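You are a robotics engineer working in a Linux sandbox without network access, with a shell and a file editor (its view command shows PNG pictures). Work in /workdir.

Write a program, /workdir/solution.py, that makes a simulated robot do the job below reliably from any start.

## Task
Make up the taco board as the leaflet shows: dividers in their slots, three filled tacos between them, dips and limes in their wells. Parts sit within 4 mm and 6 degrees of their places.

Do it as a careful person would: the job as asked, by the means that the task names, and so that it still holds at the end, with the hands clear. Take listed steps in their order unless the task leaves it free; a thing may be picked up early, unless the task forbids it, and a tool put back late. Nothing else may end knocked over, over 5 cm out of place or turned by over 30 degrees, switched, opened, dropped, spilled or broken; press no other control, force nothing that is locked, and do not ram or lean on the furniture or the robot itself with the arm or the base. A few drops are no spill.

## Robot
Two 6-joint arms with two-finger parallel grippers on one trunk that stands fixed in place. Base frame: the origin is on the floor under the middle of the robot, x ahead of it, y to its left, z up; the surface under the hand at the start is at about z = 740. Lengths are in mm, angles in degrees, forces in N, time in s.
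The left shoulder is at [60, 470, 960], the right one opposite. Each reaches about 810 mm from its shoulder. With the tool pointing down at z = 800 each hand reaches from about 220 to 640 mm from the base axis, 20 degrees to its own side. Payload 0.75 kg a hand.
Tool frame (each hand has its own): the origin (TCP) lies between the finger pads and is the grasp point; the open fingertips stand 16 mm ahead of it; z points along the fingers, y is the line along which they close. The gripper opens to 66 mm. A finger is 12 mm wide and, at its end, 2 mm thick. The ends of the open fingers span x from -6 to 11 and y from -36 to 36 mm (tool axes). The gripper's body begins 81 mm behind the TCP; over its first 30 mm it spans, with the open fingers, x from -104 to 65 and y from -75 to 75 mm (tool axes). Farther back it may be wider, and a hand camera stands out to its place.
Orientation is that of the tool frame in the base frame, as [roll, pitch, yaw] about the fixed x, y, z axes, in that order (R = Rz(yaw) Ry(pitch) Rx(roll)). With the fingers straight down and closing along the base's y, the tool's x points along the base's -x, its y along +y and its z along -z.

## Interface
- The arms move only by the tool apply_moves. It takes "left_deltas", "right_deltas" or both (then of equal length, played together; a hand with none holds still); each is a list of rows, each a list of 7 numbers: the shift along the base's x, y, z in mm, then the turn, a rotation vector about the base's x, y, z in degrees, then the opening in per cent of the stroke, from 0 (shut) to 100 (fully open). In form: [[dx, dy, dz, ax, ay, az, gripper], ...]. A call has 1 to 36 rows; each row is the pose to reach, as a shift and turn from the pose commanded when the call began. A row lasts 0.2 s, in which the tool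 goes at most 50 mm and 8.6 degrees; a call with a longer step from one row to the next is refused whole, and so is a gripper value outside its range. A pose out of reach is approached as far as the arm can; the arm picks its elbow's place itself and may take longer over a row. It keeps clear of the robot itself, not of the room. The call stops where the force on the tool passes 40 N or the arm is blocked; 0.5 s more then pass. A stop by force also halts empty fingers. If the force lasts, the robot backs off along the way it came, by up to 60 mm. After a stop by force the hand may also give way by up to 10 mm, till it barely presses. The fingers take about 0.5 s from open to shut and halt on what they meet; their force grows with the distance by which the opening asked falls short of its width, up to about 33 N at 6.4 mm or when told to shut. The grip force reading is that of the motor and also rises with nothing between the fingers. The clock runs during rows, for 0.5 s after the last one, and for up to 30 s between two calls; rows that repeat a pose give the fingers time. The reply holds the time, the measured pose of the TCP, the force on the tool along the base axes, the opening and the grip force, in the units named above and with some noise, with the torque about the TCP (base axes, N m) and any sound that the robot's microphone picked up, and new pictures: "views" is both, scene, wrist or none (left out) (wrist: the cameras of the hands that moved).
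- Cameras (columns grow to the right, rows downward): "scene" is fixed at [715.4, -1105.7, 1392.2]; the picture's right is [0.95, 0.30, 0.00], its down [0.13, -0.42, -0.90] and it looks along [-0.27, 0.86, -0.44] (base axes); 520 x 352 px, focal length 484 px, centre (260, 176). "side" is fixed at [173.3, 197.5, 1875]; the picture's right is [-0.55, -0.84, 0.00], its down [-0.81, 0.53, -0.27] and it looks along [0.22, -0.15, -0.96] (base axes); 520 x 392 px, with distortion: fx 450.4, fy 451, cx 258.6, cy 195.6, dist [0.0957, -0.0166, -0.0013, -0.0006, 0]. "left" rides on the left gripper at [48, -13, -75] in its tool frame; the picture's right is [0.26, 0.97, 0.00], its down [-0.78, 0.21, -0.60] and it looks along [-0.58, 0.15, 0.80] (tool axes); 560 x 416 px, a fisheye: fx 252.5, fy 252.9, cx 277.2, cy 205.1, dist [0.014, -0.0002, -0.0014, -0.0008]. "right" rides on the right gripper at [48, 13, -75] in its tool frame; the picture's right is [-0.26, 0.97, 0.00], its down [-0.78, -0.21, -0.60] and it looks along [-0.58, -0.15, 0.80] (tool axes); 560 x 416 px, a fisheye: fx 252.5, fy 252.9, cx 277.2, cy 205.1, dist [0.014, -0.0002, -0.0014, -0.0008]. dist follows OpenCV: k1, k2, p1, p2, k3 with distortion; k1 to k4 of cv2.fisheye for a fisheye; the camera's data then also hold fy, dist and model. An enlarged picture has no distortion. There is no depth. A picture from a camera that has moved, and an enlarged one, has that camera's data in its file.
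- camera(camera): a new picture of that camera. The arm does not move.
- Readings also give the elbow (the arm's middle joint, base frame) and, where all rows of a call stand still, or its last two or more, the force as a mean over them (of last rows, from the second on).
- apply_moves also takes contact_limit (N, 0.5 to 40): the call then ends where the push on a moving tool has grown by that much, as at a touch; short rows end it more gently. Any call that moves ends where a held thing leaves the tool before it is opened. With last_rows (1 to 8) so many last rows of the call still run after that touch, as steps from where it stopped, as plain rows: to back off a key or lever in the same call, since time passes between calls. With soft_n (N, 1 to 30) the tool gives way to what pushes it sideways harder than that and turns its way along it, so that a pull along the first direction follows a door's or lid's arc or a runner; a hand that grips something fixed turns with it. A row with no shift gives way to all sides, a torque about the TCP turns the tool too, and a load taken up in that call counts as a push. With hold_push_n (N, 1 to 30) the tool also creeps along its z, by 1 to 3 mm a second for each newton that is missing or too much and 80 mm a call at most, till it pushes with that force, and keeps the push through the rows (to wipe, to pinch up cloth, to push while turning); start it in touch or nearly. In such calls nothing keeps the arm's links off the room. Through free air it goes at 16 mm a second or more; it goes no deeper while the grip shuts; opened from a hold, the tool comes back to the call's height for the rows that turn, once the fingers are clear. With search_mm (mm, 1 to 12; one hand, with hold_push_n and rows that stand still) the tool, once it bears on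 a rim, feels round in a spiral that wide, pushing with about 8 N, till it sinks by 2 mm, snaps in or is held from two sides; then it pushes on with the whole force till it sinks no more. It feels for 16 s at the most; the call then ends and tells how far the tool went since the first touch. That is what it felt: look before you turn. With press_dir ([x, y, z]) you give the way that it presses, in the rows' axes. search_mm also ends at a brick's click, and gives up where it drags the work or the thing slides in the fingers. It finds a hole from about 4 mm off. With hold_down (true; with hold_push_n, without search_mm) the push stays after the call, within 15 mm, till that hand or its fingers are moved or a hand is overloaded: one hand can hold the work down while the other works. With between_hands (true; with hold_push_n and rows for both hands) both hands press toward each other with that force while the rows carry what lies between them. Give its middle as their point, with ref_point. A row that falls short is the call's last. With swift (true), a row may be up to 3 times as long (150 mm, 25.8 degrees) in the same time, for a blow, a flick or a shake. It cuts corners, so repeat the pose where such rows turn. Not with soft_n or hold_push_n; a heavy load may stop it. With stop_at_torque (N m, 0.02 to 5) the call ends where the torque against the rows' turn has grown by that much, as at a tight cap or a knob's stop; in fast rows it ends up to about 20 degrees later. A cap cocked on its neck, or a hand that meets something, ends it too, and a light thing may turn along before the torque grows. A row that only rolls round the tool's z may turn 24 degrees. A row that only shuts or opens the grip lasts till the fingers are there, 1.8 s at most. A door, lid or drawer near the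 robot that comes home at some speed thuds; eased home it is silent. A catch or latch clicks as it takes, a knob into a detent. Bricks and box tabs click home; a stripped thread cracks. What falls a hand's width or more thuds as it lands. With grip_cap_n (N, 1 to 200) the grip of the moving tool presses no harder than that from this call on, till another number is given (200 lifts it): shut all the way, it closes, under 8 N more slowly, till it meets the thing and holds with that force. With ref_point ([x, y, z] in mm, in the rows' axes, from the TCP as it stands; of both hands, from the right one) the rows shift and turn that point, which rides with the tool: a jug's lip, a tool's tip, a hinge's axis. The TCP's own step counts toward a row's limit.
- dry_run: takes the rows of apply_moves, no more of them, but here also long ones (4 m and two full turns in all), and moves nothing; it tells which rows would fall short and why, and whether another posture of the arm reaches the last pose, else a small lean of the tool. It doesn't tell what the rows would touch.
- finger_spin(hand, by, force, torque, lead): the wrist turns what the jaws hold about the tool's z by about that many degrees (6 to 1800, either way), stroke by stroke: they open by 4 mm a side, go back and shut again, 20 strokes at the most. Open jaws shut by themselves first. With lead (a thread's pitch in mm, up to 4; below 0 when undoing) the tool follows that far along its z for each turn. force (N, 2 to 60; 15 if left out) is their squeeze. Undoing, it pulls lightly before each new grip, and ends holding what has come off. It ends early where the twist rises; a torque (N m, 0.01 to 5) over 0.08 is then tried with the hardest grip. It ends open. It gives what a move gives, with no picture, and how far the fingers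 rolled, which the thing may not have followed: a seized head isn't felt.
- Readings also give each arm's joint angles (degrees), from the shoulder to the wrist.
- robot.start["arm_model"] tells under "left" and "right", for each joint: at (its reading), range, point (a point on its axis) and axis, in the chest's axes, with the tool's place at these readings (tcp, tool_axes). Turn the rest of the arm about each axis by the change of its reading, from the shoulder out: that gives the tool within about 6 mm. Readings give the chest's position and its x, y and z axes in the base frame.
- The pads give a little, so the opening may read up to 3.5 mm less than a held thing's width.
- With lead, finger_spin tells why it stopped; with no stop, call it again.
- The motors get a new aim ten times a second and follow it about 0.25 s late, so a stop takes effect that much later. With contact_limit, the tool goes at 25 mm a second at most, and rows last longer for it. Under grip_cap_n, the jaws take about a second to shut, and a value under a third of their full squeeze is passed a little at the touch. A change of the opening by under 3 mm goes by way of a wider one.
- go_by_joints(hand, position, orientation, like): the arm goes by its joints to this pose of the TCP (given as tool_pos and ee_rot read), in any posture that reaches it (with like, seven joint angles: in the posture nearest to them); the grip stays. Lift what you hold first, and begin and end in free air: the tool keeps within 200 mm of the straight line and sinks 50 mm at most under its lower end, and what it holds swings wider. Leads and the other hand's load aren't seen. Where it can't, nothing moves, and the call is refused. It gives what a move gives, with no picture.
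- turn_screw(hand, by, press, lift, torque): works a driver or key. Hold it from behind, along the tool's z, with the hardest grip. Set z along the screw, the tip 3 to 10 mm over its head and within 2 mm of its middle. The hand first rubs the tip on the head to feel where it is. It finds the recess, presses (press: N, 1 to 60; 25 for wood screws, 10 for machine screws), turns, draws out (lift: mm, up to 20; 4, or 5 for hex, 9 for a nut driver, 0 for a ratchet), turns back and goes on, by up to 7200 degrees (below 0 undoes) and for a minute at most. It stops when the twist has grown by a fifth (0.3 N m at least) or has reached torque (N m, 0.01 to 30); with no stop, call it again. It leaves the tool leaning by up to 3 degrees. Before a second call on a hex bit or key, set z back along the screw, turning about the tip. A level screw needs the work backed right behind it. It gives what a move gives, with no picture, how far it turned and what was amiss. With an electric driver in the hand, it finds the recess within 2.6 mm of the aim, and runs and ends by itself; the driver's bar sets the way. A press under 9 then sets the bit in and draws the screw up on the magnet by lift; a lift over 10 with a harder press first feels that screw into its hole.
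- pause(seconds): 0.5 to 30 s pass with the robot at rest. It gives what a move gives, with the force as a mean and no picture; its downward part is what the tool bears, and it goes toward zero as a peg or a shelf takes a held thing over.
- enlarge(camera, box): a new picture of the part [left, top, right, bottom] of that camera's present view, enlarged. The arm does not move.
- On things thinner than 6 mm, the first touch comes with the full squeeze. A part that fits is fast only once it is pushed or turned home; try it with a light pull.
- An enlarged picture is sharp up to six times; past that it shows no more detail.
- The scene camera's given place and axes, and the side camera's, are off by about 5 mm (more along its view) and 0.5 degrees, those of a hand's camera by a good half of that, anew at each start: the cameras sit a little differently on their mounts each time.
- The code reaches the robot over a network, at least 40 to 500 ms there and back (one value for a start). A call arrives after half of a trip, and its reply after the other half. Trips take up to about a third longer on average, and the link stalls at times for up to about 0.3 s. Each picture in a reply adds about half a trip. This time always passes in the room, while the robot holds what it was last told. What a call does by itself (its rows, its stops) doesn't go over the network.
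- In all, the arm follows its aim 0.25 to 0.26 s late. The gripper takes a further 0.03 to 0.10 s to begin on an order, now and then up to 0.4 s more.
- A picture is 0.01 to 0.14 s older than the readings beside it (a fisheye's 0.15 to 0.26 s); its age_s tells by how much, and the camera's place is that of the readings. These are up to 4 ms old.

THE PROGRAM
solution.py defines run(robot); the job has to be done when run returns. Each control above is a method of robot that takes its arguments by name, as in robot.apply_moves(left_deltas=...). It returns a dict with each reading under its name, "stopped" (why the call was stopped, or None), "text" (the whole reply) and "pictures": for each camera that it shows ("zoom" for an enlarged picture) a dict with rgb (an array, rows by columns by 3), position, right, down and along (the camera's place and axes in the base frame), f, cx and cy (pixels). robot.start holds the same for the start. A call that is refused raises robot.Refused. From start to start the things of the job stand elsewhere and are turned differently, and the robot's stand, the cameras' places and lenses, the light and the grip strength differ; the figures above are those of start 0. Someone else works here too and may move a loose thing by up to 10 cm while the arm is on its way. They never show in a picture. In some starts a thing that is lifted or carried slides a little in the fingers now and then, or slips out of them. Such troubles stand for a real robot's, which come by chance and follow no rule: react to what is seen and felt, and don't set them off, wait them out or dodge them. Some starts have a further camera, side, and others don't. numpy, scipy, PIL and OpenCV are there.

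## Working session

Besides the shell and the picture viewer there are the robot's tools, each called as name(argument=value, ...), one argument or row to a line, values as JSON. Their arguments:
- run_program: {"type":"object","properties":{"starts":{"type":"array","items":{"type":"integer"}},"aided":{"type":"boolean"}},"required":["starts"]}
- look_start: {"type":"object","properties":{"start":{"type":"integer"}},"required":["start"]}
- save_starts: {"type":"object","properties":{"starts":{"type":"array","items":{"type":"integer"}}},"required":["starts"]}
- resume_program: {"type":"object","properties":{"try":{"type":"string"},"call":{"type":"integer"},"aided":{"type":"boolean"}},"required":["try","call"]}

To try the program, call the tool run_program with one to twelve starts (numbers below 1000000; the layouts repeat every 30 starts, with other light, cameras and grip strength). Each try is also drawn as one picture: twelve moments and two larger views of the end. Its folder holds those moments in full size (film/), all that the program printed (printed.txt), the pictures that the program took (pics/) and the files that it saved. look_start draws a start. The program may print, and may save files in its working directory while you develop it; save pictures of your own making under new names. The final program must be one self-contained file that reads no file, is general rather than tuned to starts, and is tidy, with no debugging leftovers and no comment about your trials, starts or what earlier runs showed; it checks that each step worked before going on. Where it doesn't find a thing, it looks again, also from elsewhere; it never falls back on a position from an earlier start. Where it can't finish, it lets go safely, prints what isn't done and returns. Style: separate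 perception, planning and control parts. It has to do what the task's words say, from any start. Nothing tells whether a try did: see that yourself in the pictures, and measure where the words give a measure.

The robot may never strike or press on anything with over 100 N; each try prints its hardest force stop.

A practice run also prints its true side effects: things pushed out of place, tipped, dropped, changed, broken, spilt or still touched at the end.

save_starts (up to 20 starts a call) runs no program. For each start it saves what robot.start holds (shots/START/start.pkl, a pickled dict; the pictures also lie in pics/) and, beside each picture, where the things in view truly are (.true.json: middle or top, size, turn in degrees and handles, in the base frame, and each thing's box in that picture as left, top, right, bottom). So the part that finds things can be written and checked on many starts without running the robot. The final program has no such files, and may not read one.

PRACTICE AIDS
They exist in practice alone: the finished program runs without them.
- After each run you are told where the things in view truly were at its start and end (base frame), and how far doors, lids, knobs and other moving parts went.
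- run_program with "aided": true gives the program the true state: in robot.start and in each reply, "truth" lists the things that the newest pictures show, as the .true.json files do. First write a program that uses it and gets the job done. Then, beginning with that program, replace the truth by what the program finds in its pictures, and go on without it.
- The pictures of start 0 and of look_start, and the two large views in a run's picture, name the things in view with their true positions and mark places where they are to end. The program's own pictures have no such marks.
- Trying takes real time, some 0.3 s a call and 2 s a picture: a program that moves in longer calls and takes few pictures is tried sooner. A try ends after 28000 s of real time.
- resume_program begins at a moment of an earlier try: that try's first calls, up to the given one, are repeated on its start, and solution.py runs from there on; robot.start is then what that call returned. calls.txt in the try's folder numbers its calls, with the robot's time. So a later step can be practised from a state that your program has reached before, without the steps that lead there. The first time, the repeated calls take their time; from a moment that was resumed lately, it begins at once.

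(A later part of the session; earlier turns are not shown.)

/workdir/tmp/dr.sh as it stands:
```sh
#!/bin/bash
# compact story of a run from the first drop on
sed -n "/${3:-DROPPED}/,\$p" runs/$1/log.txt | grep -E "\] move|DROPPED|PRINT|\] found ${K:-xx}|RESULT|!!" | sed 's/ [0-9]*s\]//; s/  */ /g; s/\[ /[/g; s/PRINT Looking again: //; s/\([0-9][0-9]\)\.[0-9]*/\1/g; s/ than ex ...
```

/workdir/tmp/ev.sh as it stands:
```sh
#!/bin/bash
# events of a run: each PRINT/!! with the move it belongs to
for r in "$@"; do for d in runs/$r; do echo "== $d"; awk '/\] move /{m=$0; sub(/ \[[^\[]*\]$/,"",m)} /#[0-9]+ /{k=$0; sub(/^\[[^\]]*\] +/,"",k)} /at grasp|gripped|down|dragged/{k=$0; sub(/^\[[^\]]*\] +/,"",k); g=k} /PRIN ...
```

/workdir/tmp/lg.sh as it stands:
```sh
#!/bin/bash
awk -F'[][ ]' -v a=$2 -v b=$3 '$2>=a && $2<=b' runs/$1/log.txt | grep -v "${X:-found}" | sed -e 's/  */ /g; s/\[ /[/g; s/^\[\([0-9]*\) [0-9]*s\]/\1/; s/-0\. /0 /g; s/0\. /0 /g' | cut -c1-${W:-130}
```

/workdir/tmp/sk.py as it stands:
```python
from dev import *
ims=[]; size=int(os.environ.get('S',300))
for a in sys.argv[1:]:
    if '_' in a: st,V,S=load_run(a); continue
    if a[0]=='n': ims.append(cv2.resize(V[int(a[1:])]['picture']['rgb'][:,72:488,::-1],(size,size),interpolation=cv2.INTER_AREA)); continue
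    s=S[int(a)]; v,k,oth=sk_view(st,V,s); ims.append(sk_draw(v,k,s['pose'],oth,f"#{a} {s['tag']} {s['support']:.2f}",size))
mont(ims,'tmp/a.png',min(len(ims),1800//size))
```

run_program(
  starts=[300,301,302,303,304,305,306,307,319,324],
)

```text
start 300: the program ran to its end; ended at 1424 s after 351 calls; force stops 0; side effects: none; picture: runs/024_start300/film.png
truly, at the start (base frame, mm): taco board middle [451.0, 94.0, 752.0], turned -89.0 degrees; taco divider middle [359.0, 518.0, 766.0], turned -90.0 degrees; taco divider middle [359.0, 458.0, 766.0], turned -90.0 degrees; taco divider middle [359.0, 398.0, 766.0], turned -90.0 degrees; taco divider middle [359.0, 338.0, 766.0], turned -90.0 degrees; stand-up shell middle [546.0, 505.0, 774.0], turned 86.0 degrees; taco meat portion middle [547.0, -128.0, 754.0], turned -90.0 degrees; cheese stick middle [310.0, 12.0, 746.0], turned 180.0 degrees; tomato slice middle [608.0, 63.0, 746.0], turned 175.0 degrees; stand-up shell middle [519.0, 428.0, 774.0], turned -90.0 degrees; taco meat portion middle [547.0, -184.0, 754.0], turned -90.0 degrees; cheese stick middle [381.0, -184.0, 750.0], turned 111.0 degrees; avocado slice middle [258.0, -74.0, 746.0], turned -9.0 degrees; stand-up shell middle [519.0, 343.0, 774.0], turned -90.0 degrees; taco meat portion middle [547.0, -240.0, 754.0], turned -90.0 degrees; cheese stick middle [406.0, -309.0, 750.0], turned 27.0 degrees
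truly, at the end (base frame, mm): taco board middle [453.0, 94.0, 752.0], turned -89.0 degrees; taco divider middle [486.0, 94.0, 776.0], turned -89.0 degrees; taco divider middle [483.0, 230.0, 776.0], turned -89.0 degrees; taco divider middle [484.0, 162.0, 776.0], turned -89.0 degrees; taco divider middle [486.0, 26.0, 776.0], turned -89.0 degrees; stand-up shell middle [484.0, 196.0, 794.0], turned 91.0 degrees; taco meat portion middle [483.0, 195.0, 777.0], turned 91.0 degrees; cheese stick middle [484.0, 195.0, 793.0], turned -89.0 degrees; tomato slice middle [486.0, 61.0, 805.0], turned -89.0 degrees; stand-up shell middle [485.0, 129.0, 794.0], turned -89.0 degrees; taco meat portion middle [486.0, 62.0, 777.0], turned -88.0 degrees; cheese stick middle [484.0, 130.0, 793.0], turned -89.0 degrees; avocado slice middle [485.0, 129.0, 805.0], turned -90.0 degrees; stand-up shell middle [486.0, 61.0, 794.0], turned -89.0 degrees; taco meat portion middle [484.0, 130.0, 777.0], turned -90.0 degrees; cheese stick middle [487.0, 59.0, 793.0], turned 91.0 degrees

start 301: the program ran to its end; ended at 1462 s after 371 calls; force stops 0; side effects: none; picture: runs/024_start301/film.png
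truly, at the start (base frame, mm): taco board middle [388.0, 161.0, 752.0], turned -91.0 degrees; taco divider middle [309.0, 568.0, 766.0], turned -90.0 degrees; taco divider middle [318.0, 510.0, 766.0], turned 83.0 degrees; taco divider middle [309.0, 448.0, 766.0], turned -90.0 degrees; taco divider middle [309.0, 388.0, 766.0], turned -90.0 degrees; stand-up shell middle [311.0, 662.0, 770.0], turned 99.0 degrees; taco meat portion middle [553.0, 126.0, 750.0], turned 175.0 degrees; cheese stick middle [217.0, 18.0, 746.0], turned 147.0 degrees; tomato slice middle [239.0, 266.0, 746.0], turned 17.0 degrees; stand-up shell middle [469.0, 478.0, 774.0], turned -90.0 degrees; taco meat portion middle [497.0, -134.0, 754.0], turned -90.0 degrees; cheese stick middle [379.0, -134.0, 750.0], turned -90.0 degrees; avocado slice middle [284.0, -95.0, 750.0], turned -154.0 degrees; stand-up shell middle [469.0, 393.0, 774.0], turned -90.0 degrees; taco meat portion middle [535.0, -233.0, 754.0], turned -26.0 degrees; cheese stick middle [379.0, -190.0, 750.0], turned -90.0 degrees
truly, at the end (base frame, mm): taco board middle [388.0, 161.0, 752.0], turned -91.0 degrees; taco divider middle [420.0, 92.0, 776.0], turned -91.0 degrees; taco divider middle [421.0, 160.0, 776.0], turned 89.0 degrees; taco divider middle [422.0, 229.0, 776.0], turned -91.0 degrees; taco divider middle [423.0, 296.0, 776.0], turned -91.0 degrees; stand-up shell middle [420.0, 126.0, 794.0], turned 89.0 degrees; taco meat portion middle [423.0, 261.0, 777.0], turned -91.0 degrees; cheese stick middle [423.0, 262.0, 793.0], turned -91.0 degrees; tomato slice middle [421.0, 262.0, 805.0], turned -91.0 degrees; stand-up shell middle [423.0, 263.0, 794.0], turned -90.0 degrees; taco meat portion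 middle [420.0, 127.0, 777.0], turned -91.0 degrees; cheese stick middle [422.0, 194.0, 793.0], turned -91.0 degrees; avocado slice middle [422.0, 194.0, 805.0], turned -91.0 degrees; stand-up shell middle [422.0, 194.0, 794.0], turned -91.0 degrees; taco meat portion middle [423.0, 195.0, 777.0], turned -91.0 degrees; cheese stick middle [421.0, 125.0, 793.0], turned -91.0 degrees

start 302: the program ran to its end; ended at 1344 s after 382 calls; force stops 0; side effects: none; picture: runs/024_start302/film.png
truly, at the start (base frame, mm): taco board middle [535.0, 106.0, 752.0], turned -91.0 degrees; taco divider middle [427.0, 501.0, 766.0], turned -74.0 degrees; taco divider middle [409.0, 458.0, 766.0], turned -90.0 degrees; taco divider middle [409.0, 398.0, 766.0], turned -90.0 degrees; taco divider middle [409.0, 338.0, 766.0], turned -90.0 degrees; stand-up shell middle [569.0, 513.0, 774.0], turned -90.0 degrees; taco meat portion middle [621.0, -135.0, 754.0], turned -91.0 degrees; cheese stick middle [479.0, -128.0, 750.0], turned -90.0 degrees; tomato slice middle [347.0, 98.0, 746.0], turned -149.0 degrees; stand-up shell middle [569.0, 428.0, 774.0], turned -90.0 degrees; taco meat portion middle [597.0, -184.0, 754.0], turned -90.0 degrees; cheese stick middle [460.0, -177.0, 750.0], turned 86.0 degrees; avocado slice middle [386.0, -209.0, 750.0], turned -176.0 degrees; stand-up shell middle [569.0, 343.0, 774.0], turned -90.0 degrees; taco meat portion middle [735.0, -247.0, 750.0], turned -172.0 degrees; cheese stick middle [479.0, -240.0, 750.0], turned -90.0 degrees
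truly, at the end (base frame, mm): taco board middle [537.0, 106.0, 752.0], turned -92.0 degrees; taco divider middle [571.0, 105.0, 776.0], turned 89.0 degrees; taco divider middle [569.0, 36.0, 776.0], turned 89.0 degrees; taco divider middle [574.0, 240.0, 776.0], turned -92.0 degrees; taco divider middle [572.0, 172.0, 776.0], turned -91.0 degrees; stand-up shell middle [572.0, 139.0, 794.0], turned -91.0 degrees; taco meat portion middle [573.0, 138.0, 777.0], turned 89.0 degrees; cheese stick middle [571.0, 73.0, 793.0], turned 89.0 degrees; tomato slice middle [573.0, 207.0, 805.0], turned -92.0 degrees; stand-up shell middle [574.0, 207.0, 794.0], turned -92.0 degrees; taco meat portion middle [572.0, 208.0, 777.0], turned 88.0 degrees; cheese stick middle [572.0, 138.0, 793.0], turned -92.0 degrees; avocado slice middle [572.0, 140.0, 805.0], turned -92.0 degrees; stand-up shell middle [571.0, 72.0, 794.0], turned -91.0 degrees; taco meat portion middle [571.0, 71.0, 777.0], turned -91.0 degrees; cheese stick middle [574.0, 207.0, 793.0], turned 87.0 degrees

start 303: the program ran to its end; ended at 1372 s after 357 calls; force stops 0; side effects: none; picture: runs/024_start303/film.png
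truly, at the start (base frame, mm): taco board middle [413.0, 101.0, 752.0], turned -84.0 degrees; taco divider middle [341.0, 505.0, 766.0], turned 102.0 degrees; taco divider middle [309.0, 458.0, 766.0], turned -90.0 degrees; taco divider middle [333.0, 395.0, 766.0], turned 79.0 degrees; taco divider middle [309.0, 338.0, 766.0], turned -90.0 degrees; stand-up shell middle [469.0, 513.0, 774.0], turned -90.0 degrees; taco meat portion middle [656.0, -209.0, 750.0], turned -25.0 degrees; cheese stick middle [320.0, -124.0, 750.0], turned -100.0 degrees; tomato slice middle [236.0, 199.0, 746.0], turned -167.0 degrees; stand-up shell middle [469.0, 428.0, 774.0], turned -90.0 degrees; taco meat portion middle [525.0, -315.0, 754.0], turned 0.0 degrees; cheese stick middle [379.0, -184.0, 750.0], turned -90.0 degrees; avocado slice middle [404.0, -418.0, 746.0], turned 44.0 degrees; stand-up shell middle [446.0, 331.0, 774.0], turned -92.0 degrees; taco meat portion middle [497.0, -240.0, 754.0], turned -90.0 degrees; cheese stick middle [379.0, -240.0, 750.0], turned -90.0 degrees
truly, at the end (base frame, mm): taco board middle [413.0, 101.0, 752.0], turned -84.0 degrees; taco divider middle [438.0, 172.0, 776.0], turned 95.0 degrees; taco divider middle [445.0, 104.0, 776.0], turned -84.0 degrees; taco divider middle [433.0, 240.0, 776.0], turned 95.0 degrees; taco divider middle [452.0, 37.0, 776.0], turned -84.0 degrees; stand-up shell middle [435.0, 204.0, 794.0], turned -84.0 degrees; taco meat portion middle [447.0, 71.0, 777.0], turned -84.0 degrees; cheese stick middle [436.0, 204.0, 793.0], turned -84.0 degrees; tomato slice middle [448.0, 71.0, 805.0], turned -85.0 degrees; stand-up shell middle [441.0, 139.0, 794.0], turned -84.0 degrees; taco meat portion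 middle [435.0, 203.0, 777.0], turned -84.0 degrees; cheese stick middle [449.0, 71.0, 793.0], turned -84.0 degrees; avocado slice middle [442.0, 140.0, 805.0], turned -86.0 degrees; stand-up shell middle [448.0, 71.0, 794.0], turned -84.0 degrees; taco meat portion middle [440.0, 140.0, 777.0], turned -84.0 degrees; cheese stick middle [442.0, 138.0, 793.0], turned -85.0 degrees

start 304: the program ran to its end; ended at 834 s after 208 calls; force stops 0; side effects: none; picture: runs/024_start304/film.png
truly, at the start (base frame, mm): taco board middle [507.0, 212.0, 752.0], turned -90.0 degrees; taco divider middle [409.0, 618.0, 766.0], turned -90.0 degrees; taco divider middle [409.0, 558.0, 766.0], turned -90.0 degrees; taco divider middle [409.0, 498.0, 766.0], turned -90.0 degrees; taco divider middle [409.0, 438.0, 766.0], turned -90.0 degrees; stand-up shell middle [569.0, 613.0, 774.0], turned -90.0 degrees; taco meat portion middle [658.0, 62.0, 750.0], turned -179.0 degrees; cheese stick middle [479.0, -28.0, 750.0], turned -90.0 degrees; tomato slice middle [339.0, 144.0, 746.0], turned -168.0 degrees; stand-up shell middle [569.0, 528.0, 774.0], turned -90.0 degrees; taco meat portion middle [614.0, -40.0, 754.0], turned 61.0 degrees; cheese stick middle [479.0, -84.0, 750.0], turned -90.0 degrees; avocado slice middle [379.0, -84.0, 750.0], turned -90.0 degrees; stand-up shell middle [569.0, 443.0, 774.0], turned -90.0 degrees; taco meat portion middle [597.0, -140.0, 754.0], turned -90.0 degrees; cheese stick middle [479.0, -140.0, 750.0], turned -90.0 degrees
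truly, at the end (base frame, mm): taco board middle [505.0, 212.0, 752.0], turned -91.0 degrees; taco divider middle [538.0, 144.0, 776.0], turned -90.0 degrees; taco divider middle [538.0, 211.0, 776.0], turned -91.0 degrees; taco divider middle [540.0, 348.0, 776.0], turned -91.0 degrees; taco divider middle [539.0, 280.0, 776.0], turned -90.0 degrees; stand-up shell middle [538.0, 177.0, 794.0], turned -90.0 degrees; taco meat portion middle [594.0, 69.0, 813.0], turned -79.0 degrees; cheese stick middle [479.0, -28.0, 750.0], turned -90.0 degrees; tomato slice middle [339.0, 144.0, 746.0], turned -168.0 degrees; stand-up shell middle [540.0, 245.0, 794.0], turned -90.0 degrees; taco meat portion middle [538.0, 246.0, 777.0], turned 90.0 degrees; cheese stick middle [479.0, -84.0, 750.0], turned -90.0 degrees; avocado slice middle [379.0, -84.0, 750.0], turned -90.0 degrees; stand-up shell middle [538.0, 313.0, 794.0], turned -90.0 degrees; taco meat portion middle [537.0, 314.0, 777.0], turned -90.0 degrees; cheese stick middle [479.0, -140.0, 750.0], turned -90.0 degrees

start 305: the program ran to its end; ended at 2201 s after 513 calls; force stops 0; side effects: none; picture: runs/024_start305/film.png
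truly, at the start (base frame, mm): taco board middle [505.0, 59.0, 752.0], turned -88.0 degrees; taco divider middle [409.0, 468.0, 766.0], turned -90.0 degrees; taco divider middle [409.0, 408.0, 766.0], turned -90.0 degrees; taco divider middle [434.0, 349.0, 766.0], turned -81.0 degrees; taco divider middle [409.0, 288.0, 766.0], turned -90.0 degrees; stand-up shell middle [569.0, 463.0, 774.0], turned -90.0 degrees; taco meat portion middle [758.0, -281.0, 750.0], turned 166.0 degrees; cheese stick middle [604.0, -187.0, 750.0], turned -114.0 degrees; tomato slice middle [368.0, -213.0, 750.0], turned 179.0 degrees; stand-up shell middle [569.0, 378.0, 774.0], turned -90.0 degrees; taco meat portion middle [442.0, -482.0, 750.0], turned 81.0 degrees; cheese stick middle [463.0, -203.0, 750.0], turned -23.0 degrees; avocado slice middle [335.0, 176.0, 746.0], turned -174.0 degrees; stand-up shell middle [561.0, 299.0, 774.0], turned -75.0 degrees; taco meat portion middle [597.0, -290.0, 754.0], turned -90.0 degrees; cheese stick middle [479.0, -290.0, 750.0], turned -90.0 degrees
truly, at the end (base frame, mm): taco board middle [505.0, 59.0, 752.0], turned -88.0 degrees; taco divider middle [534.0, 196.0, 776.0], turned -88.0 degrees; taco divider middle [539.0, -8.0, 776.0], turned 92.0 degrees; taco divider middle [536.0, 128.0, 776.0], turned -88.0 degrees; taco divider middle [537.0, 60.0, 776.0], turned -88.0 degrees; stand-up shell middle [536.0, 162.0, 794.0], turned -85.0 degrees; taco meat portion middle [541.0, 26.0, 777.0], turned 94.0 degrees; cheese stick middle [539.0, 26.0, 793.0], turned -88.0 degrees; tomato slice middle [534.0, 163.0, 805.0], turned -86.0 degrees; stand-up shell middle [538.0, 93.0, 794.0], turned -89.0 degrees; taco meat portion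 middle [537.0, 93.0, 777.0], turned -91.0 degrees; cheese stick middle [535.0, 162.0, 793.0], turned 89.0 degrees; avocado slice middle [538.0, 93.0, 805.0], turned -90.0 degrees; stand-up shell middle [540.0, 26.0, 794.0], turned -88.0 degrees; taco meat portion middle [537.0, 163.0, 777.0], turned 95.0 degrees; cheese stick middle [539.0, 94.0, 793.0], turned 89.0 degrees
DEV STOP dev time limit

start 306: the program ran to its end; ended at 1182 s after 326 calls; force stops 0; side effects: none; picture: runs/024_start306/film.png
truly, at the start (base frame, mm): taco board middle [452.0, 150.0, 752.0], turned -89.0 degrees; taco divider middle [359.0, 568.0, 766.0], turned -90.0 degrees; taco divider middle [359.0, 508.0, 766.0], turned -90.0 degrees; taco divider middle [359.0, 448.0, 766.0], turned -90.0 degrees; taco divider middle [359.0, 388.0, 766.0], turned -90.0 degrees; stand-up shell middle [519.0, 563.0, 774.0], turned -90.0 degrees; taco meat portion middle [547.0, -78.0, 754.0], turned -90.0 degrees; cheese stick middle [429.0, -78.0, 750.0], turned -90.0 degrees; tomato slice middle [282.0, 231.0, 746.0], turned 107.0 degrees; stand-up shell middle [519.0, 478.0, 774.0], turned -90.0 degrees; taco meat portion middle [547.0, -134.0, 754.0], turned -90.0 degrees; cheese stick middle [429.0, -134.0, 750.0], turned -90.0 degrees; avocado slice middle [267.0, 79.0, 746.0], turned -19.0 degrees; stand-up shell middle [519.0, 393.0, 774.0], turned -90.0 degrees; taco meat portion middle [547.0, -190.0, 754.0], turned -90.0 degrees; cheese stick middle [429.0, -190.0, 750.0], turned -90.0 degrees
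truly, at the end (base frame, mm): taco board middle [453.0, 150.0, 752.0], turned -90.0 degrees; taco divider middle [486.0, 217.0, 776.0], turned -90.0 degrees; taco divider middle [487.0, 150.0, 776.0], turned -90.0 degrees; taco divider middle [485.0, 286.0, 776.0], turned -90.0 degrees; taco divider middle [486.0, 82.0, 776.0], turned -90.0 degrees; stand-up shell middle [486.0, 184.0, 794.0], turned -90.0 degrees; taco meat portion middle [486.0, 115.0, 777.0], turned -91.0 degrees; cheese stick middle [486.0, 252.0, 793.0], turned -89.0 degrees; tomato slice middle [485.0, 252.0, 805.0], turned -90.0 degrees; stand-up shell middle [486.0, 252.0, 794.0], turned -89.0 degrees; taco meat portion middle [486.0, 184.0, 777.0], turned -90.0 degrees; cheese stick middle [485.0, 183.0, 793.0], turned -91.0 degrees; avocado slice middle [485.0, 184.0, 805.0], turned -89.0 degrees; stand-up shell middle [486.0, 116.0, 794.0], turned -90.0 degrees; taco meat portion middle [485.0, 253.0, 777.0], turned -88.0 degrees; cheese stick middle [487.0, 116.0, 793.0], turned -90.0 degrees

start 307: the program ran to its end; ended at 1006 s after 264 calls; force stops 0; side effects: none; picture: runs/024_start307/film.png
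truly, at the start (base frame, mm): taco board middle [399.0, 41.0, 752.0], turned -91.0 degrees; taco divider middle [295.0, 465.0, 766.0], turned -89.0 degrees; taco divider middle [285.0, 408.0, 766.0], turned -32.0 degrees; taco divider middle [298.0, 345.0, 766.0], turned -89.0 degrees; taco divider middle [299.0, 285.0, 766.0], turned -89.0 degrees; stand-up shell middle [340.0, 539.0, 770.0], turned 91.0 degrees; taco meat portion middle [503.0, -219.0, 754.0], turned 67.0 degrees; cheese stick middle [379.0, -178.0, 750.0], turned -90.0 degrees; tomato slice middle [267.0, -432.0, 746.0], turned 112.0 degrees; stand-up shell middle [424.0, 395.0, 774.0], turned 93.0 degrees; taco meat portion middle [618.0, -246.0, 750.0], turned -163.0 degrees; cheese stick middle [391.0, -241.0, 750.0], turned -42.0 degrees; avocado slice middle [279.0, -234.0, 750.0], turned -90.0 degrees; stand-up shell middle [459.0, 294.0, 774.0], turned -89.0 degrees; taco meat portion middle [552.0, 15.0, 750.0], turned -12.0 degrees; cheese stick middle [224.0, -87.0, 746.0], turned 133.0 degrees
truly, at the end (base frame, mm): taco board middle [399.0, 41.0, 752.0], turned -91.0 degrees; taco divider middle [430.0, -28.0, 776.0], turned 89.0 degrees; taco divider middle [431.0, 41.0, 776.0], turned -91.0 degrees; taco divider middle [435.0, 176.0, 776.0], turned -92.0 degrees; taco divider middle [434.0, 108.0, 776.0], turned -91.0 degrees; stand-up shell middle [432.0, 5.0, 794.0], turned 88.0 degrees; taco meat portion middle [434.0, 143.0, 777.0], turned -92.0 degrees; cheese stick middle [434.0, 76.0, 793.0], turned -92.0 degrees; tomato slice middle [267.0, -432.0, 746.0], turned 112.0 degrees; stand-up shell middle [433.0, 142.0, 794.0], turned 89.0 degrees; taco meat portion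 middle [432.0, 5.0, 777.0], turned 88.0 degrees; cheese stick middle [432.0, 6.0, 793.0], turned -90.0 degrees; avocado slice middle [280.0, -233.0, 750.0], turned -90.0 degrees; stand-up shell middle [432.0, 77.0, 794.0], turned -91.0 degrees; taco meat portion middle [433.0, 76.0, 777.0], turned -91.0 degrees; cheese stick middle [434.0, 140.0, 793.0], turned -89.0 degrees

start 319: the program ran to its end; ended at 1554 s after 383 calls; force stops 0; side effects: none; picture: runs/024_start319/film.png
truly, at the start (base frame, mm): taco board middle [429.0, 100.0, 752.0], turned -93.0 degrees; taco divider middle [359.0, 518.0, 766.0], turned -90.0 degrees; taco divider middle [359.0, 458.0, 766.0], turned -90.0 degrees; taco divider middle [359.0, 398.0, 766.0], turned -90.0 degrees; taco divider middle [359.0, 338.0, 766.0], turned -90.0 degrees; stand-up shell middle [480.0, 527.0, 774.0], turned -90.0 degrees; taco meat portion middle [562.0, -114.0, 754.0], turned 101.0 degrees; cheese stick middle [547.0, -181.0, 750.0], turned -90.0 degrees; tomato slice middle [271.0, 50.0, 746.0], turned -23.0 degrees; stand-up shell middle [584.0, 494.0, 774.0], turned 4.0 degrees; taco meat portion middle [710.0, -181.0, 750.0], turned 24.0 degrees; cheese stick middle [429.0, -184.0, 750.0], turned -90.0 degrees; avocado slice middle [340.0, -139.0, 750.0], turned 174.0 degrees; stand-up shell middle [497.0, 341.0, 774.0], turned 55.0 degrees; taco meat portion middle [541.0, -280.0, 754.0], turned 1.0 degrees; cheese stick middle [429.0, -240.0, 750.0], turned -90.0 degrees
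truly, at the end (base frame, mm): taco board middle [429.0, 100.0, 752.0], turned -93.0 degrees; taco divider middle [461.0, 99.0, 776.0], turned -93.0 degrees; taco divider middle [466.0, 166.0, 776.0], turned -93.0 degrees; taco divider middle [471.0, 234.0, 776.0], turned -94.0 degrees; taco divider middle [458.0, 30.0, 776.0], turned -94.0 degrees; stand-up shell middle [467.0, 200.0, 794.0], turned -93.0 degrees; taco meat portion middle [463.0, 129.0, 777.0], turned -94.0 degrees; cheese stick middle [469.0, 200.0, 793.0], turned -93.0 degrees; tomato slice middle [467.0, 200.0, 805.0], turned -93.0 degrees; stand-up shell middle [460.0, 65.0, 794.0], turned -93.0 degrees; taco meat portion middle [460.0, 65.0, 777.0], turned 87.0 degrees; cheese stick middle [462.0, 133.0, 793.0], turned -94.0 degrees; avocado slice middle [462.0, 132.0, 805.0], turned -94.0 degrees; stand-up shell middle [462.0, 131.0, 794.0], turned 86.0 degrees; taco meat portion middle [468.0, 201.0, 777.0], turned 87.0 degrees; cheese stick middle [461.0, 64.0, 793.0], turned -94.0 degrees

start 324: the program ran to its end; ended at 943 s after 240 calls; force stops 0; side effects: none; picture: runs/024_start324/film.png
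truly, at the start (base frame, mm): taco board middle [553.0, 147.0, 752.0], turned -89.0 degrees; taco divider middle [409.0, 568.0, 766.0], turned -90.0 degrees; taco divider middle [409.0, 508.0, 766.0], turned -90.0 degrees; taco divider middle [409.0, 448.0, 766.0], turned -90.0 degrees; taco divider middle [409.0, 388.0, 766.0], turned -90.0 degrees; stand-up shell middle [377.0, 670.0, 770.0], turned -68.0 degrees; taco meat portion middle [602.0, -112.0, 754.0], turned 4.0 degrees; cheese stick middle [479.0, -78.0, 750.0], turned -90.0 degrees; tomato slice middle [333.0, 213.0, 746.0], turned 111.0 degrees; stand-up shell middle [569.0, 478.0, 774.0], turned -90.0 degrees; taco meat portion middle [745.0, -230.0, 750.0], turned -152.0 degrees; cheese stick middle [331.0, 107.0, 746.0], turned -21.0 degrees; avocado slice middle [379.0, -134.0, 750.0], turned -90.0 degrees; stand-up shell middle [553.0, 401.0, 774.0], turned -102.0 degrees; taco meat portion middle [538.0, -166.0, 754.0], turned 16.0 degrees; cheese stick middle [443.0, -195.0, 750.0], turned 105.0 degrees
truly, at the end (base frame, mm): taco board middle [554.0, 147.0, 752.0], turned -89.0 degrees; taco divider middle [584.0, 283.0, 776.0], turned -89.0 degrees; taco divider middle [586.0, 148.0, 776.0], turned -89.0 degrees; taco divider middle [588.0, 80.0, 776.0], turned 91.0 degrees; taco divider middle [585.0, 215.0, 776.0], turned -89.0 degrees; stand-up shell middle [586.0, 115.0, 794.0], turned 91.0 degrees; taco meat portion middle [587.0, 182.0, 777.0], turned 91.0 degrees; cheese stick middle [479.0, -78.0, 750.0], turned -90.0 degrees; tomato slice middle [333.0, 213.0, 746.0], turned 111.0 degrees; stand-up shell middle [586.0, 182.0, 794.0], turned -88.0 degrees; taco meat portion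 middle [758.0, -223.0, 750.0], turned -143.0 degrees; cheese stick middle [331.0, 107.0, 746.0], turned -21.0 degrees; avocado slice middle [379.0, -134.0, 750.0], turned -90.0 degrees; stand-up shell middle [584.0, 249.0, 794.0], turned -89.0 degrees; taco meat portion middle [585.0, 249.0, 777.0], turned 92.0 degrees; cheese stick middle [443.0, -195.0, 750.0], turned 105.0 degrees
```

```bash
cd /workdir; cp -r src tmp/src_024; for d in runs/024_*; do echo "$d: $(tail -n1 $d/printed.txt | cut -c1-100) ($(wc -l < $d/printed.txt))"; done; K=meat W=125 tmp/dr.sh 024_start304 24 "move meat"; echo; K=slice W=125 tmp/dr.sh 024_start307 14 "move [at][vo][om]"
```

```text
runs/024_start300:  (0)
runs/024_start301:  (0)
runs/024_start302:  (0)
runs/024_start303:  (0)
runs/024_start304:  (0)
runs/024_start305: DEV STOP dev time limit (1)
runs/024_start306:  (0)
runs/024_start307:  (0)
runs/024_start319:  (0)
runs/024_start324:  (0)
101 move meat right carry 6.28 34 [604 -138 744 ] [330 48 740] [-0. 0. -24] [18 0. 6.5]
102 the meat stands otherwise.
102 move meat right carry 6.53 39 [598 -137 744 ] [330 48 740] [-0. 0. -16] [17 0. 5.9]
112 move meat left carry-final 2.66 39 [329 47 740 ] [542 318 767] [-0. 0. 0.] [0. 0. 5.]
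113 the meat stands otherwise.
113 move meat left carry-final 2.66 39 [334 43 740 ] [542 318 767] [-0. 0. 0.] [0. 0. 5.]
123 RESULT meat [-2.3 0.5 -0.3 -0.2]
123 move meat left carry-final 8.19 39 [623 -35 744 ] [541 250 767] [180 0. -46] [27 -0. 13]
134 RESULT meat [-2.1 -3.4 -0.2 0.3]
134 move meat left drag-final 0.78 0.0 [541 246 767] [542 249 767] [180 0. 0.] [0. 0. 18]
143 RESULT meat [-1. 0.1 -0.1 0.2]
143 move meat left carry 14 66 [664 67 740 ] [510 103 764] [-132 8. -46] [-18 -4. 12]
150 !! stopped in row 19 (left hand): the held thing left the tool; the commanded pose is now the measured one
152 the meat slipped out of the fingers.
168 no meat is in reach.
208 PRINT Not in place: meat, cheese, cheese, cheese, tomato slice, avocado slice, tomato slice, lime, lime, salsa dip, crea
```

```bash
cd /workdir; for d in runs/024_*; do echo "$d: $(grep PRINT $d/log.txt | tail -n1 | cut -c1-100) ($(grep -c PRINT $d/log.txt))"; done; tmp/lg.sh 024_start304 143 152;  X="found\|fallen" tmp/lg.sh 024_start307 190 264 | tail -n 24
```

```text
runs/024_start300: [351 1424s] PRINT The taco board is made up. (6)
runs/024_start301: [371 1462s] PRINT The taco board is made up. (6)
runs/024_start302: [382 1344s] PRINT The taco board is made up. (1)
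runs/024_start303: [357 1372s] PRINT The taco board is made up. (2)
runs/024_start304: [208 834s] PRINT Not in place: meat, cheese, cheese, cheese, tomato slice, avocado slice, tomato sli (7)
runs/024_start305: [511 2188s] PRINT Looking again: the board is not where it was. (19)
runs/024_start306: [326 1182s] PRINT The taco board is made up. (2)
runs/024_start307: [264 1006s] PRINT Not in place: cheese, tomato slice, avocado slice, tomato slice, lime, lime, salsa (5)
runs/024_start319: [383 1554s] PRINT The taco board is made up. (4)
runs/024_start324: [240 943s] PRINT Not in place: meat, cheese, cheese, cheese, tomato slice, avocado slice, tomato sli (9)
143 #97 board board [0.1 -0.8 0.6 0 0 -0.1] 0.69 0.01 0.2
143 #98 locate shell [1.6 0.1 -0.8 0 0 0 ] 0.53 0.51 1.0
143 #99 locate meat [-0.2 0.1 0 0 0 -0.2] 0.61 0.57 1.0
143 RESULT meat [-1. 0.1 -0.1 0.2]
143 move meat left carry 14.28 66.0 [664.7 67.3 740 ] [510 103.6 764.7] [-132. 8. -46.] [-18. -4. 12.7]
144 #100 tray tray [-1.5 -0.5 0 0 0 0.1] 0.54 0.68 0.13
144 #101 locate meat [0.8 -4.2 -1.1 0 0 0.2] 0.42 0.9 1.0
146 #102 locate meat [1.8 -0.3 -0.6 0 0 0.2] 0.45 0.73 1.0
147 settle [-0.3 -2.4 -0.6] [1. 0.2 -0.8]
148 at grasp [0.2 -0.4 0.5] [-0.1 -0.2 0.2]
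149 gripped 29.6 [1.9 5.3 -1. ]
150 !! stopped in row 19 (left hand): the held thing left the tool; the commanded pose is now the measured one
151 opened 19.9 [1.6 -2.4 -0.7]
152 PRINT Looking again: the meat slipped out of the fingers.
199 move cheese right carry-final 2.03 38.0 [397.5 -238.7 744. ] [437.5 9.3 788. ] [0 0 -16.] [0.8 0 4.8]
200 #136 locate cheese [2.1 0.5 0.6 0 0 -0.8] 0.49 0.53 1.0
202 #137 locate cheese [-0.2 -0.3 0.7 0 0 -0.2] 0.55 0.83 1.0
203 at grasp [-0.1 1.4 0.3] [0.2 -0.1 0.3]
204 gripped 23.4 [1.7 -0.1 -0.3]
205 carried [0.8 0.8 2. ] 23.4
205 #138 held cheese [0 0.1 0.8 0 -0.1 0.6] 0.54 0.5 0.68
205 #139 board board [0.5 -1.1 0.5 -0.1 0 0 ] 0.5 0.57 0.19
205 #140 locate shell [0.2 -0.1 -0.8 0 0 -0.3] 0.5 0.6 0.51
206 #141 held cheese [-0.3 0.1 0 0.1 0.6 0 ] 0.64 0.53 0.67
206 #142 board board [0.2 -0.6 0.5 -0.1 0 0 ] 0.56 0.79 0.12
206 #143 locate shell [0.2 -1.6 -0.2 0 0 2.5] 0.51 0.59 0.43
207 settle [0.7 -0.1 -0.5] [0 0.1 -0.5]
207 above [0 0.1 -0.5] [-0.1 0.2 -0.1] drop 26.25
208 opened 27.6 [-0.1 0.3 1.1]
209 #144 board board [0.3 -0.3 0.2 0 0 0 ] 0.55 0.33 0.3
209 #145 locate shell [-0.2 1.5 -0.6 0 0 -2.2] 0.51 0.52 0.85
209 #146 locate cheese [1. -0.2 0.4 0 0 0.3] 0.4 -0.01 1.0
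209 PRINT Looking again: the cheese is not where it was expected.
224 PRINT Looking again: no cheese is in sight and in reach.
237 PRINT Looking again: no cheese is in sight and in reach.
250 PRINT Looking again: no cheese is in sight and in reach.
264 PRINT Not in place: cheese, tomato slice, avocado slice, tomato slice, lime, lime, salsa dip, cream dip.
264 end; wall 1246.82 cpu 83.05
```

```bash
cd /workdir; export OMP_NUM_THREADS=1; S=330 python3 tmp/sk.py 024_start307 141 146 >/dev/null; cp tmp/a.png tmp/b.png; W=140 N=46 tmp/ev.sh 024_start305; K=meat W=125 tmp/dr.sh 024_start324 40 "move meat" | tail -n 12
```

```text
== runs/024_start305
[149 564s] move meat right carry 3.79 39.0 [599.7 -292.5 744. ] [412.8 67.9 764.3] [-0. 0. -24.]
 [150 569s] the meat stands otherwise than expected. <#78 locate meat [-8.7 -0.3 -0.3 -0. 0. -0.2] 0.48 0.95 1.0>
[150 569s] move meat right carry 3.8 39.0 [590.9 -292.9 744. ] [412.8 67.9 764.3] [-0. 0. -24.]
 [151 580s] the meat is not where it was expected. <#80 locate meat [3.4 -0.5 0. 0. -0. 1.6] 0.06 -0.0 1.0>
[314 1256s] move tomato slice right carry 6.9 31.0 [300.5 -306.9 740. ] [431. -27.4 764.3] [180. -8. 0.]
 [315 1262s] the tomato slice stands otherwise than expected. <#209 locate tomato slice [-9.5 -0.7 0. 0. -0. -1. ] 0.23 0.47 1.0>
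[315 1262s] move tomato slice right carry 6.75 30.0 [299.6 -297.5 740. ] [431. -27.4 764.3] [180. 0. 0.]
 [316 1266s] the tomato slice is not where it was expected. <#211 locate tomato slice [-1. -0.1 -0. 0. -0. 0.7] 0.19 0.48 1.0>
[347 1423s] move lime right carry-final 2.46 60.0 [411.3 -376.8 744. ] [421.1 150.5 754.2] [90. 0. -41.]
 [359 1470s] the board is not where it was. <#238 held lime [0.1 0. -0.3 0.2 0.1 -0. ] 0.75 0.91 0.67>
[362 1487s] move lime right carry-final 2.55 60.0 [412.7 -377.3 744. ] [420.5 153.3 754. ] [-60. 0. -41.]
 [375 1538s] the board is not where it was. <#244 held-slid lime [3.9 -5.1 -2.1 -0.8 1.2 -0. ] 0.59 0.88 0.69>
[379 1559s] move lime right carry-final 2.64 60.0 [412.1 -378.8 744. ] [420.6 153.4 754. ] [135. -0. -41.]
 [392 1614s] the board is not where it was. <#250 held lime [0.3 0. -0.1 0.3 -0.1 -0. ] 0.61 0.86 0.67>
[395 1630s] move lime right carry-final 2.66 60.0 [411.4 -378.8 744. ] [420.2 153.3 754. ] [-105. -0. -41.]
 [408 1688s] the board is not where it was. <#256 held-slid lime [-1.3 -0.8 -0.7 -0.1 2.7 -0. ] 0.49 0.5 0.68>
[412 1712s] move lime right carry-final 2.7 60.0 [337.8 -465.3 740. ] [420.8 153.4 754. ] [90. 0. -41.]
 [425 1767s] the board is not where it was. <#262 held lime [0. -0.2 -0.2 0.1 0. 0. ] 0.76 0.96 0.67>
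[428 1785s] move lime right carry-final 2.76 60.0 [337.1 -464.4 740. ] [420.9 153.5 754. ] [-90. 0. -41.]
 [429 1792s] the lime is not where it was expected. <#264 locate lime [0. -6.3 -0.7 0. 0. 0. ] 0.2 0.48 1.0>
[433 1812s] move lime right carry-final 2.71 60.0 [335.7 -468.9 740. ] [420.9 153.5 754. ] [90. 0. -41.]
 [446 1870s] the board is not where it was. <#270 held lime [0.1 0. -0.2 0.1 0.1 -0. ] 0.75 0.94 0.66>
[449 1888s] move lime right carry-final 2.77 60.0 [334.5 -468.3 740. ] [421.5 153.2 754. ] [-90. 0. -41.]
 [450 1895s] the lime stands otherwise than expected. <#272 locate lime [0.1 -6.2 -0.4 0. 0. 0. ] 0.22 0.43 1.0>
[450 1895s] move lime right carry-final 2.77 60.0 [334.6 -474.5 740. ] [421.5 153.2 754. ] [-90. 0. -41.]
 [451 1900s] the lime is not where it was expected. <#273 locate lime [-0.2 -0.2 -0.8 0. 0. -0. ] 0.21 0.47 1.0>
[455 1919s] move lime right carry-final 2.72 60.0 [333. -472.6 740. ] [421.5 153.2 754. ] [90. 0. -41.]
 [468 1978s] the board is not where it was. <#278 held lime [-0.1 -0.1 -0.2 0.1 0.2 -0. ] 0.74 0.97 0.66>
[471 1996s] move lime right carry-final 2.79 60.0 [332. -472. 740.] [422. 153.3 754. ] [-90. 0. -41.]
 [472 2003s] the lime is not where it was expected. <#279 locate lime [-0.3 -6.8 -0.5 0. 0. 0. ] 0.21 0.47 1.0>
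[476 2023s] move lime right carry-final 2.74 60.0 [330. -477.1 740. ] [422. 153.3 754. ] [90. 0. -41.]
 [489 2081s] the board is not where it was. <#284 held lime [-0. -0.2 -0.2 0.1 0.1 0. ] 0.76 0.97 0.67>
[492 2099s] move lime right carry-final 2.8 60.0 [328.7 -476.5 740. ] [421.1 153.4 754. ] [-90. 0. -41.]
 [493 2106s] the lime stands otherwise than expected. <#285 locate lime [-0.1 -6.7 -0.6 0. 0. -0. ] 0.23 0.46 1.0>
[493 2106s] move lime right carry-final 2.8 60.0 [328.6 -483.2 740. ] [421.1 153.4 754. ] [-90. 0. -41.]
 [494 2110s] the lime is not where it was expected. <#286 locate lime [-0.3 0.2 -0.6 0. 0. 0. ] 0.22 0.49 1.0>
[498 2130s] move lime right carry-final 2.74 60.0 [327. -481. 740.] [421.1 153.4 754. ] [90. 0. -41.]
 [511 2188s] the board is not where it was. <#291 held lime [-0. -0.1 -0.2 0.1 0.2 0. ] 0.74 0.96 0.66>
 [513 2201s] end; wall 2691.05 cpu 256.67 <#291 held lime [-0. -0.1 -0.2 0.1 0.2 0. ] 0.74 0.96 0.66>
191 the fingers missed the meat.
191 no meat is in reach.
203 found meat [764 -218 740 ] 124 0.0 1.02
203 no meat is in reach.
216 found meat [759 -218 740 ] 124 0.0 1.07
217 move meat right carry 19 39 [759 -218 740 ] [410 64 740] [-132 16 -54] [5. 3.4 16]
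220 the meat stands otherwise.
220 no meat is in reach.
232 found meat [759 -220 740 ] 123 0.0 1.08
233 move meat right carry 19 39 [759 -220 740 ] [410 64 740] [-132 16 -50] [5.2 3.5 15]
239 the fingers missed the meat.
240 PRINT Not in place: meat, cheese, cheese, cheese, tomato slice, avocado slice, tomato slice, lime, lime, salsa dip, crea
```

View /workdir/tmp/b.png

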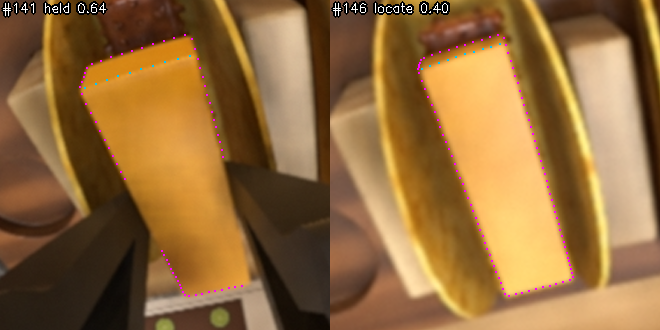

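```bash
cd /workdir; export OMP_NUM_THREADS=1; sed -n '1,/^class Match/p' src/d_perception.py | grep -v '^$'; grep -E "#(23[5-7]|24[1-3]) " runs/024_start305/log.txt | sed 's/  */ /g'; S=300 python3 tmp/sk.py 024_start305 80 211 236 237 264 >/dev/null
```

```text
# =============================================================================
# Perception
# =============================================================================
BOARD_COLOUR = np.array([143.0, 100.0, 73.0])
# Typical colours of each material, from shaded to glaring, under a light that gives the board its colour.
SWATCHES = {
    "beech": [(120, 92, 60), (149, 128, 96), (221, 180, 124), (244, 210, 154), (255, 240, 190)],
    "maize": [(100, 72, 15), (132, 88, 14), (142, 105, 31), (188, 150, 56), (225, 185, 65), (236, 216, 112)],
    "meat": [(68, 36, 25), (110, 54, 29), (136, 72, 46), (150, 90, 70), (185, 105, 68)],
    "cheese": [(140, 88, 20), (203, 140, 42), (243, 177, 70), (252, 195, 95), (255, 221, 116), (255, 248, 155),
               (255, 252, 190)],
    "red": [(146, 35, 20), (175, 58, 33), (220, 80, 45), (236, 105, 62), (252, 132, 96), (253, 160, 120)],
    "green": [(45, 72, 15), (70, 130, 35), (107, 142, 51), (180, 208, 85), (212, 224, 122), (236, 245, 165),
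              (246, 254, 195)],
    "white": [(164, 151, 136), (185, 180, 178), (230, 216, 199), (220, 228, 240), (254, 252, 244)],
    "walnut": [(60, 38, 25), (94, 65, 49), (142, 93, 62), (146, 104, 78), (130, 102, 90), (185, 130, 95)],
    "grey": [(73, 70, 68), (98, 97, 98), (131, 128, 127), (129, 131, 142), (170, 168, 174)],
    "table": [(133, 102, 70), (151, 109, 66), (189, 147, 96), (194, 159, 116), (220, 172, 115)],
    "plastic": [(45, 75, 100), (70, 110, 145), (110, 150, 195), (185, 125, 135), (135, 85, 90)],
    "dark": [(45, 43, 43), (20, 20, 20)],
}
BACKGROUNDS = ("walnut", "grey", "table")
OPPONENT = np.array([[1 / 3, 1 / 3, 1 / 3], [1.0, -1.0, 0.0], [0.0, 1.0, -1.0]], np.float32)
COLOUR_SPREAD = np.array([0.25, 0.05, 0.09])
def opponent(rgb):
    """Brightness, redness and yellowness on a logarithmic scale."""
    return np.log(np.asarray(rgb, np.float32) + 15) @ OPPONENT.T
def material_tables():
    """For each material, how likely each cell of the colour cube is to show it."""
    cells = opponent(grid(*[np.arange(3, 256, 6)] * 3)) / COLOUR_SPREAD
    likeness = {name: np.max([(1 + ((cells - swatch) ** 2).sum(1) / 8) ** -5
                              for swatch in opponent(swatches) / COLOUR_SPREAD], 0)
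                for name, swatches in SWATCHES.items()}
    rivalry = {name: value * (1.0 if name in BACKGROUNDS else 0.15) for name, value in likeness.items()}
    total = sum(rivalry.values()) + 1e-3
    return {name: (value / (value + total - rivalry[name])).astype(np.float32) for name, value in likeness.items()}
MATERIALS = material_tables()
FINGER_WEDGE = np.array([[side * (7 + 0.25 * z), y, z] for z in (-0.7, 68.0)
                         for y in (0.085 * z, 2.5 + 0.42 * z) for side in (1, -1)])
FINGER_ROOT = np.array([[side * x, y, z] for x, z in ((20, 56), (26, 59), (27.5, 64), (25, 72), (20, 115))
                        for y in (6, 29) for side in (1, -1)])
def placed_planes(planes, pose):
    normals = planes[:, :3] @ pose[:3, :3].T
    return np.column_stack([normals, planes[:, 3] - normals @ origin(pose)])
def hits(planes, eye, points, before=1.0):
    """Whether the lines of sight enter a convex piece before that share of the way to the points."""
    slopes = (points - eye) @ planes[:, :3].T + 1e-9
    shares = -(planes[:, :3] @ eye + planes[:, 3]) / slopes
    entry = np.where(slopes < 0, shares, 0).max(1)
    return entry < np.minimum(np.where(slopes > 0, shares, np.inf).min(1), before)
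def sample(image, pixels):
    flat = pixels.reshape(-1, pixels.shape[-2], 2).astype(np.float32)
    values = cv2.remap(image, flat, None, cv2.INTER_LINEAR, borderMode=cv2.BORDER_REPLICATE)
    return values.reshape(pixels.shape[:-1] + image.shape[2:])
@dataclass(eq=False)
class Thing:
    """A thing where it stands, and the poses in which a hand has failed to move it."""
    kind: Kind
    pose: np.ndarray
    failures: list = field(default_factory=list)
    @property
    def middle(self):
        return apply(self.pose, np.array([[0, 0, self.kind.shape.size[Z] / 2]]))[0]
    @property
    def top(self):
        return apply(self.pose, self.kind.shape.corners)[:, Z].max()
class View:
    """One picture of a hand's fisheye camera, and where it was taken from."""
    FIELD = 1.07
    def __init__(self, arm, joints, opening, picture):
        self.arm, self.joints, self.opening, self.rgb = arm, joints, opening, picture["rgb"]
        self.focal = np.array([picture["f"], picture.get("fy", picture["f"])])
        self.centre = np.array([picture["cx"], picture["cy"]])
        self.distortion = np.append(np.asarray(picture["dist"])[::-1], 1.0)
        self.tones = opponent(cv2.GaussianBlur(self.rgb.astype(np.float32), (0, 0), 0.6)) * np.float32([1, 2, 1.2])
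        across, down = (cv2.Sobel(self.tones, -1, *order, scale=1 / 8) for order in ((1, 0), (0, 1)))
        doubled = np.dstack([(across ** 2 - down ** 2).sum(2), 2 * (across * down).sum(2)])
        self.grain = cv2.GaussianBlur(doubled / (norm(doubled, axis=2, keepdims=True) + 0.04 ** 2), (0, 0), 0.8)
        self.refresh()
    def refresh(self):
        """Take over the arm's present calibration and white balance."""
        self.hand, self.camera = self.arm.hand(self.joints), self.arm.camera(self.joints)
        self.eye = origin(self.camera)
        balanced = np.where(self.rgb < 250, np.minimum(self.rgb * self.arm.balance, 255), self.rgb)
        self.cells = (balanced // 6).astype(np.int32) @ np.int32([43 * 43, 43, 1])
        rows, columns = np.indices(self.rgb.shape[:2])
        free = (norm((np.dstack([columns, rows]) - self.centre) / self.focal, axis=2) < self.FIELD).astype(np.uint8)
        for piece, side in itertools.product((FINGER_WEDGE, FINGER_ROOT), (1, -1)):
            corners = apply(self.hand, (piece + [0, self.opening / 2, 0]) * [1, side, 1])
            pixels = self.project((corners + corners[:, None]).reshape(-1, 3) / 2)
            cv2.fillConvexPoly(free, cv2.convexHull(pixels.round().astype(np.int32)), 0)
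        self.free = cv2.erode(free, np.ones((7, 7)), borderValue=0).astype(np.float32)
    def project(self, points):
        local = (points - self.eye) @ self.camera[:3, :3]
        off_axis = np.maximum(np.hypot(local[..., 0], local[..., 1]), 1e-9)
        angle = np.minimum(np.arctan2(off_axis, local[..., 2]), 1.5)
        stretch = angle * np.polyval(self.distortion, angle ** 2) / off_axis
        return local[..., :2] * stretch[..., None] * self.focal + self.centre
    def material(self, names):
        """How likely each pixel is to show one of the materials; on the wooden table, beech stands out only as brighter."""
        likely = sum(MATERIALS.get(name, 0) for name in names)[self.cells]
        if "bright wood" in names:
            excess = self.tones[..., 0] - cv2.blur(self.tones[..., 0], (41, 41))
            likely = np.maximum(likely, MATERIALS["table"][self.cells] * np.clip(6 * excess, 0, 1))
        return likely
    def shows(self, points, others=()):
        """Which points lie in the picture, hidden by neither the fingers nor the other things."""
        shown = sample(self.free, self.project(points)) > 0.9
        centre = points.mean(0)
        sight, extent = centre - self.eye, norm(points - centre, axis=1).max()
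        for thing in others:
            nearest = self.eye + sight * np.clip((thing.middle - self.eye) @ sight / (sight @ sight), 0, 1)
            if norm(thing.middle - nearest) < extent + norm(thing.kind.shape.size) / 2:
                for planes in thing.kind.shape.planes:
                    shown &= ~hits(placed_planes(planes, thing.pose) - [0, 0, 0, 0.5], self.eye, points, 0.985)
        return shown
class Contour:
    """The edges of a shape as a view would show them, and how they move with its pose."""
    def __init__(self, view, kind, pose, others):
        shape = kind.shape
        eye = apply(inv(pose), view.eye[None])[0]
        sights = unit(eye - shape.points)
        facing = np.einsum("nij,nj->ni", shape.normals, sights)
        boundary = (facing[:, 0] > 0) != (facing[:, 1] > 0)
        index = np.flatnonzero(boundary | (shape.sharp & (facing.min(1) > np.where(shape.rims, 0, 0.12))))
        for planes in shape.planes:
            index = index[~hits(planes + [0, 0, 0, 0.1], eye, shape.points[index], 1.0)]
        shown = view.shows(apply(pose, shape.points[index]), others)
        self.share = shown.mean()
        index = index[shown]
        self.count = len(index)
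        points, self.rims = shape.points[index], shape.rims[index]
        outward = unit(np.cross(shape.directions[index], sights[index]))
        outward *= np.where((outward * shape.normals[index, 1]).sum(1) * self.rims
                            + (outward * shape.normals[index].sum(1)).sum(1) * ~self.rims < 0, -1, 1)[:, None]
        self.outline = boundary[index] & ~self.rims
        for planes in shape.planes:
            self.outline &= ~hits(planes, eye, points + outward, np.inf)
        bisectors = shape.normals[index].sum(1)
        points = points + shape.edge_radius * (np.where(boundary[index, None], outward, unit(bisectors))
                                               - 2 * bisectors / (bisectors ** 2).sum(1, keepdims=True))
        self.pixels = view.project(apply(pose, points))
        by_shift = np.stack([view.project(apply(pose, points + axis * 0.1)) - self.pixels
                             for axis in np.eye(3)], -1) / 0.1
        self.motion = np.concatenate([by_shift, np.radians(np.cross(points[:, None], by_shift))], -1)
        along = np.einsum("nij,nj->ni", by_shift, shape.directions[index])
        self.weights = np.minimum(norm(along, axis=1) * 1.5, 1.0)
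        self.along = unit(along)
        self.across = self.along[:, ::-1] * [1, -1]
        self.across *= np.sign(np.einsum("ni,nij,nj->n", self.across, by_shift, outward))[:, None]
    def likeness(self, view, material, steps):
        """How well the picture's edges and colours agree with the contour after each step."""
        pixels = self.pixels + (self.motion @ steps.T).transpose(2, 0, 1)
        x, y = self.across.T
        score = (sample(view.grain, pixels) * np.column_stack([x * x - y * y, 2 * x * y])).sum(2)
        if self.outline.any():
            rim, across = pixels[:, self.outline], 2.0 * self.across[self.outline]
            score[:, self.outline] += sample(material, rim - across) - sample(material, rim + across)
        return score @ self.weights / self.weights.sum()
    def contrast(self, within, around):
        """How much more the picture shows of one material within the outline than of another around it."""
        if not self.outline.any():
            return 0.0
        rim, across = self.pixels[self.outline], self.across[self.outline]
        inside = rim + (rim.mean(0) - rim) * np.array([0.15, 0.35, 0.6])[:, None, None]
        return sample(within, inside).mean() - sample(around, rim + 4 * across).mean()
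    def edges(self, view, material, reach):
        """Offsets and strengths of the picture's edges on a line across each sample."""
        offsets = np.arange(-reach - 2, reach + 2.1, 0.5)
        lines = self.pixels[:, None] + offsets[:, None] * self.across[:, None]
        tones = sum(sample(view.tones, lines + side * self.along[:, None]) for side in (-1.2, 0, 1.2)) / 3
        slope = np.gradient(tones, 0.5, axis=1)
        strength = np.where(self.rims[:, None], -slope[..., 0], norm(slope, axis=2))
        before, at, after = strength[:, 3:-5], strength[:, 4:-4], strength[:, 5:-3]
        peaks = (at >= before) & (at > after) & (at > 0)
        places = offsets[4:-4] + 0.25 * (before - after) / np.minimum(before - 2 * at + after, -1e-6) * peaks
        own = sample(material, lines)
        fitting = np.where(self.outline[:, None], np.clip(0.6 + own[:, :-8] - own[:, 8:], 0.15, 1.0), 0.8)
        return places, peaks * fitting * at ** 2 / (at ** 2 + 0.028 ** 2)
@dataclass
class Match:
[350 1434s] #235 locate lime [-0.1 0.6 -2.8 0. 0. 0. ] 0.39 0.77 0.98
[354 1450s] #236 held-slid lime [-0.3 2.8 -3.7 1.1 -0.1 -0. ] 0.66 0.95 0.68
[354 1450s] #237 board board [-0.4 -0.4 0.2 0. -0. -0. ] 0.13 0.02 0.13
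[365 1499s] #241 locate lime [-2.1 1.9 -1.2 0. 0. 0. ] 0.31 0.82 0.98
[370 1517s] #242 held lime [-1.3 0.2 -1.5 0.1 0.2 0. ] 0.46 0.81 0.66
[370 1517s] #243 board board [ 0.2 -0. 0.5 0. -0. 0. ] 0.14 0.03 0.13
```

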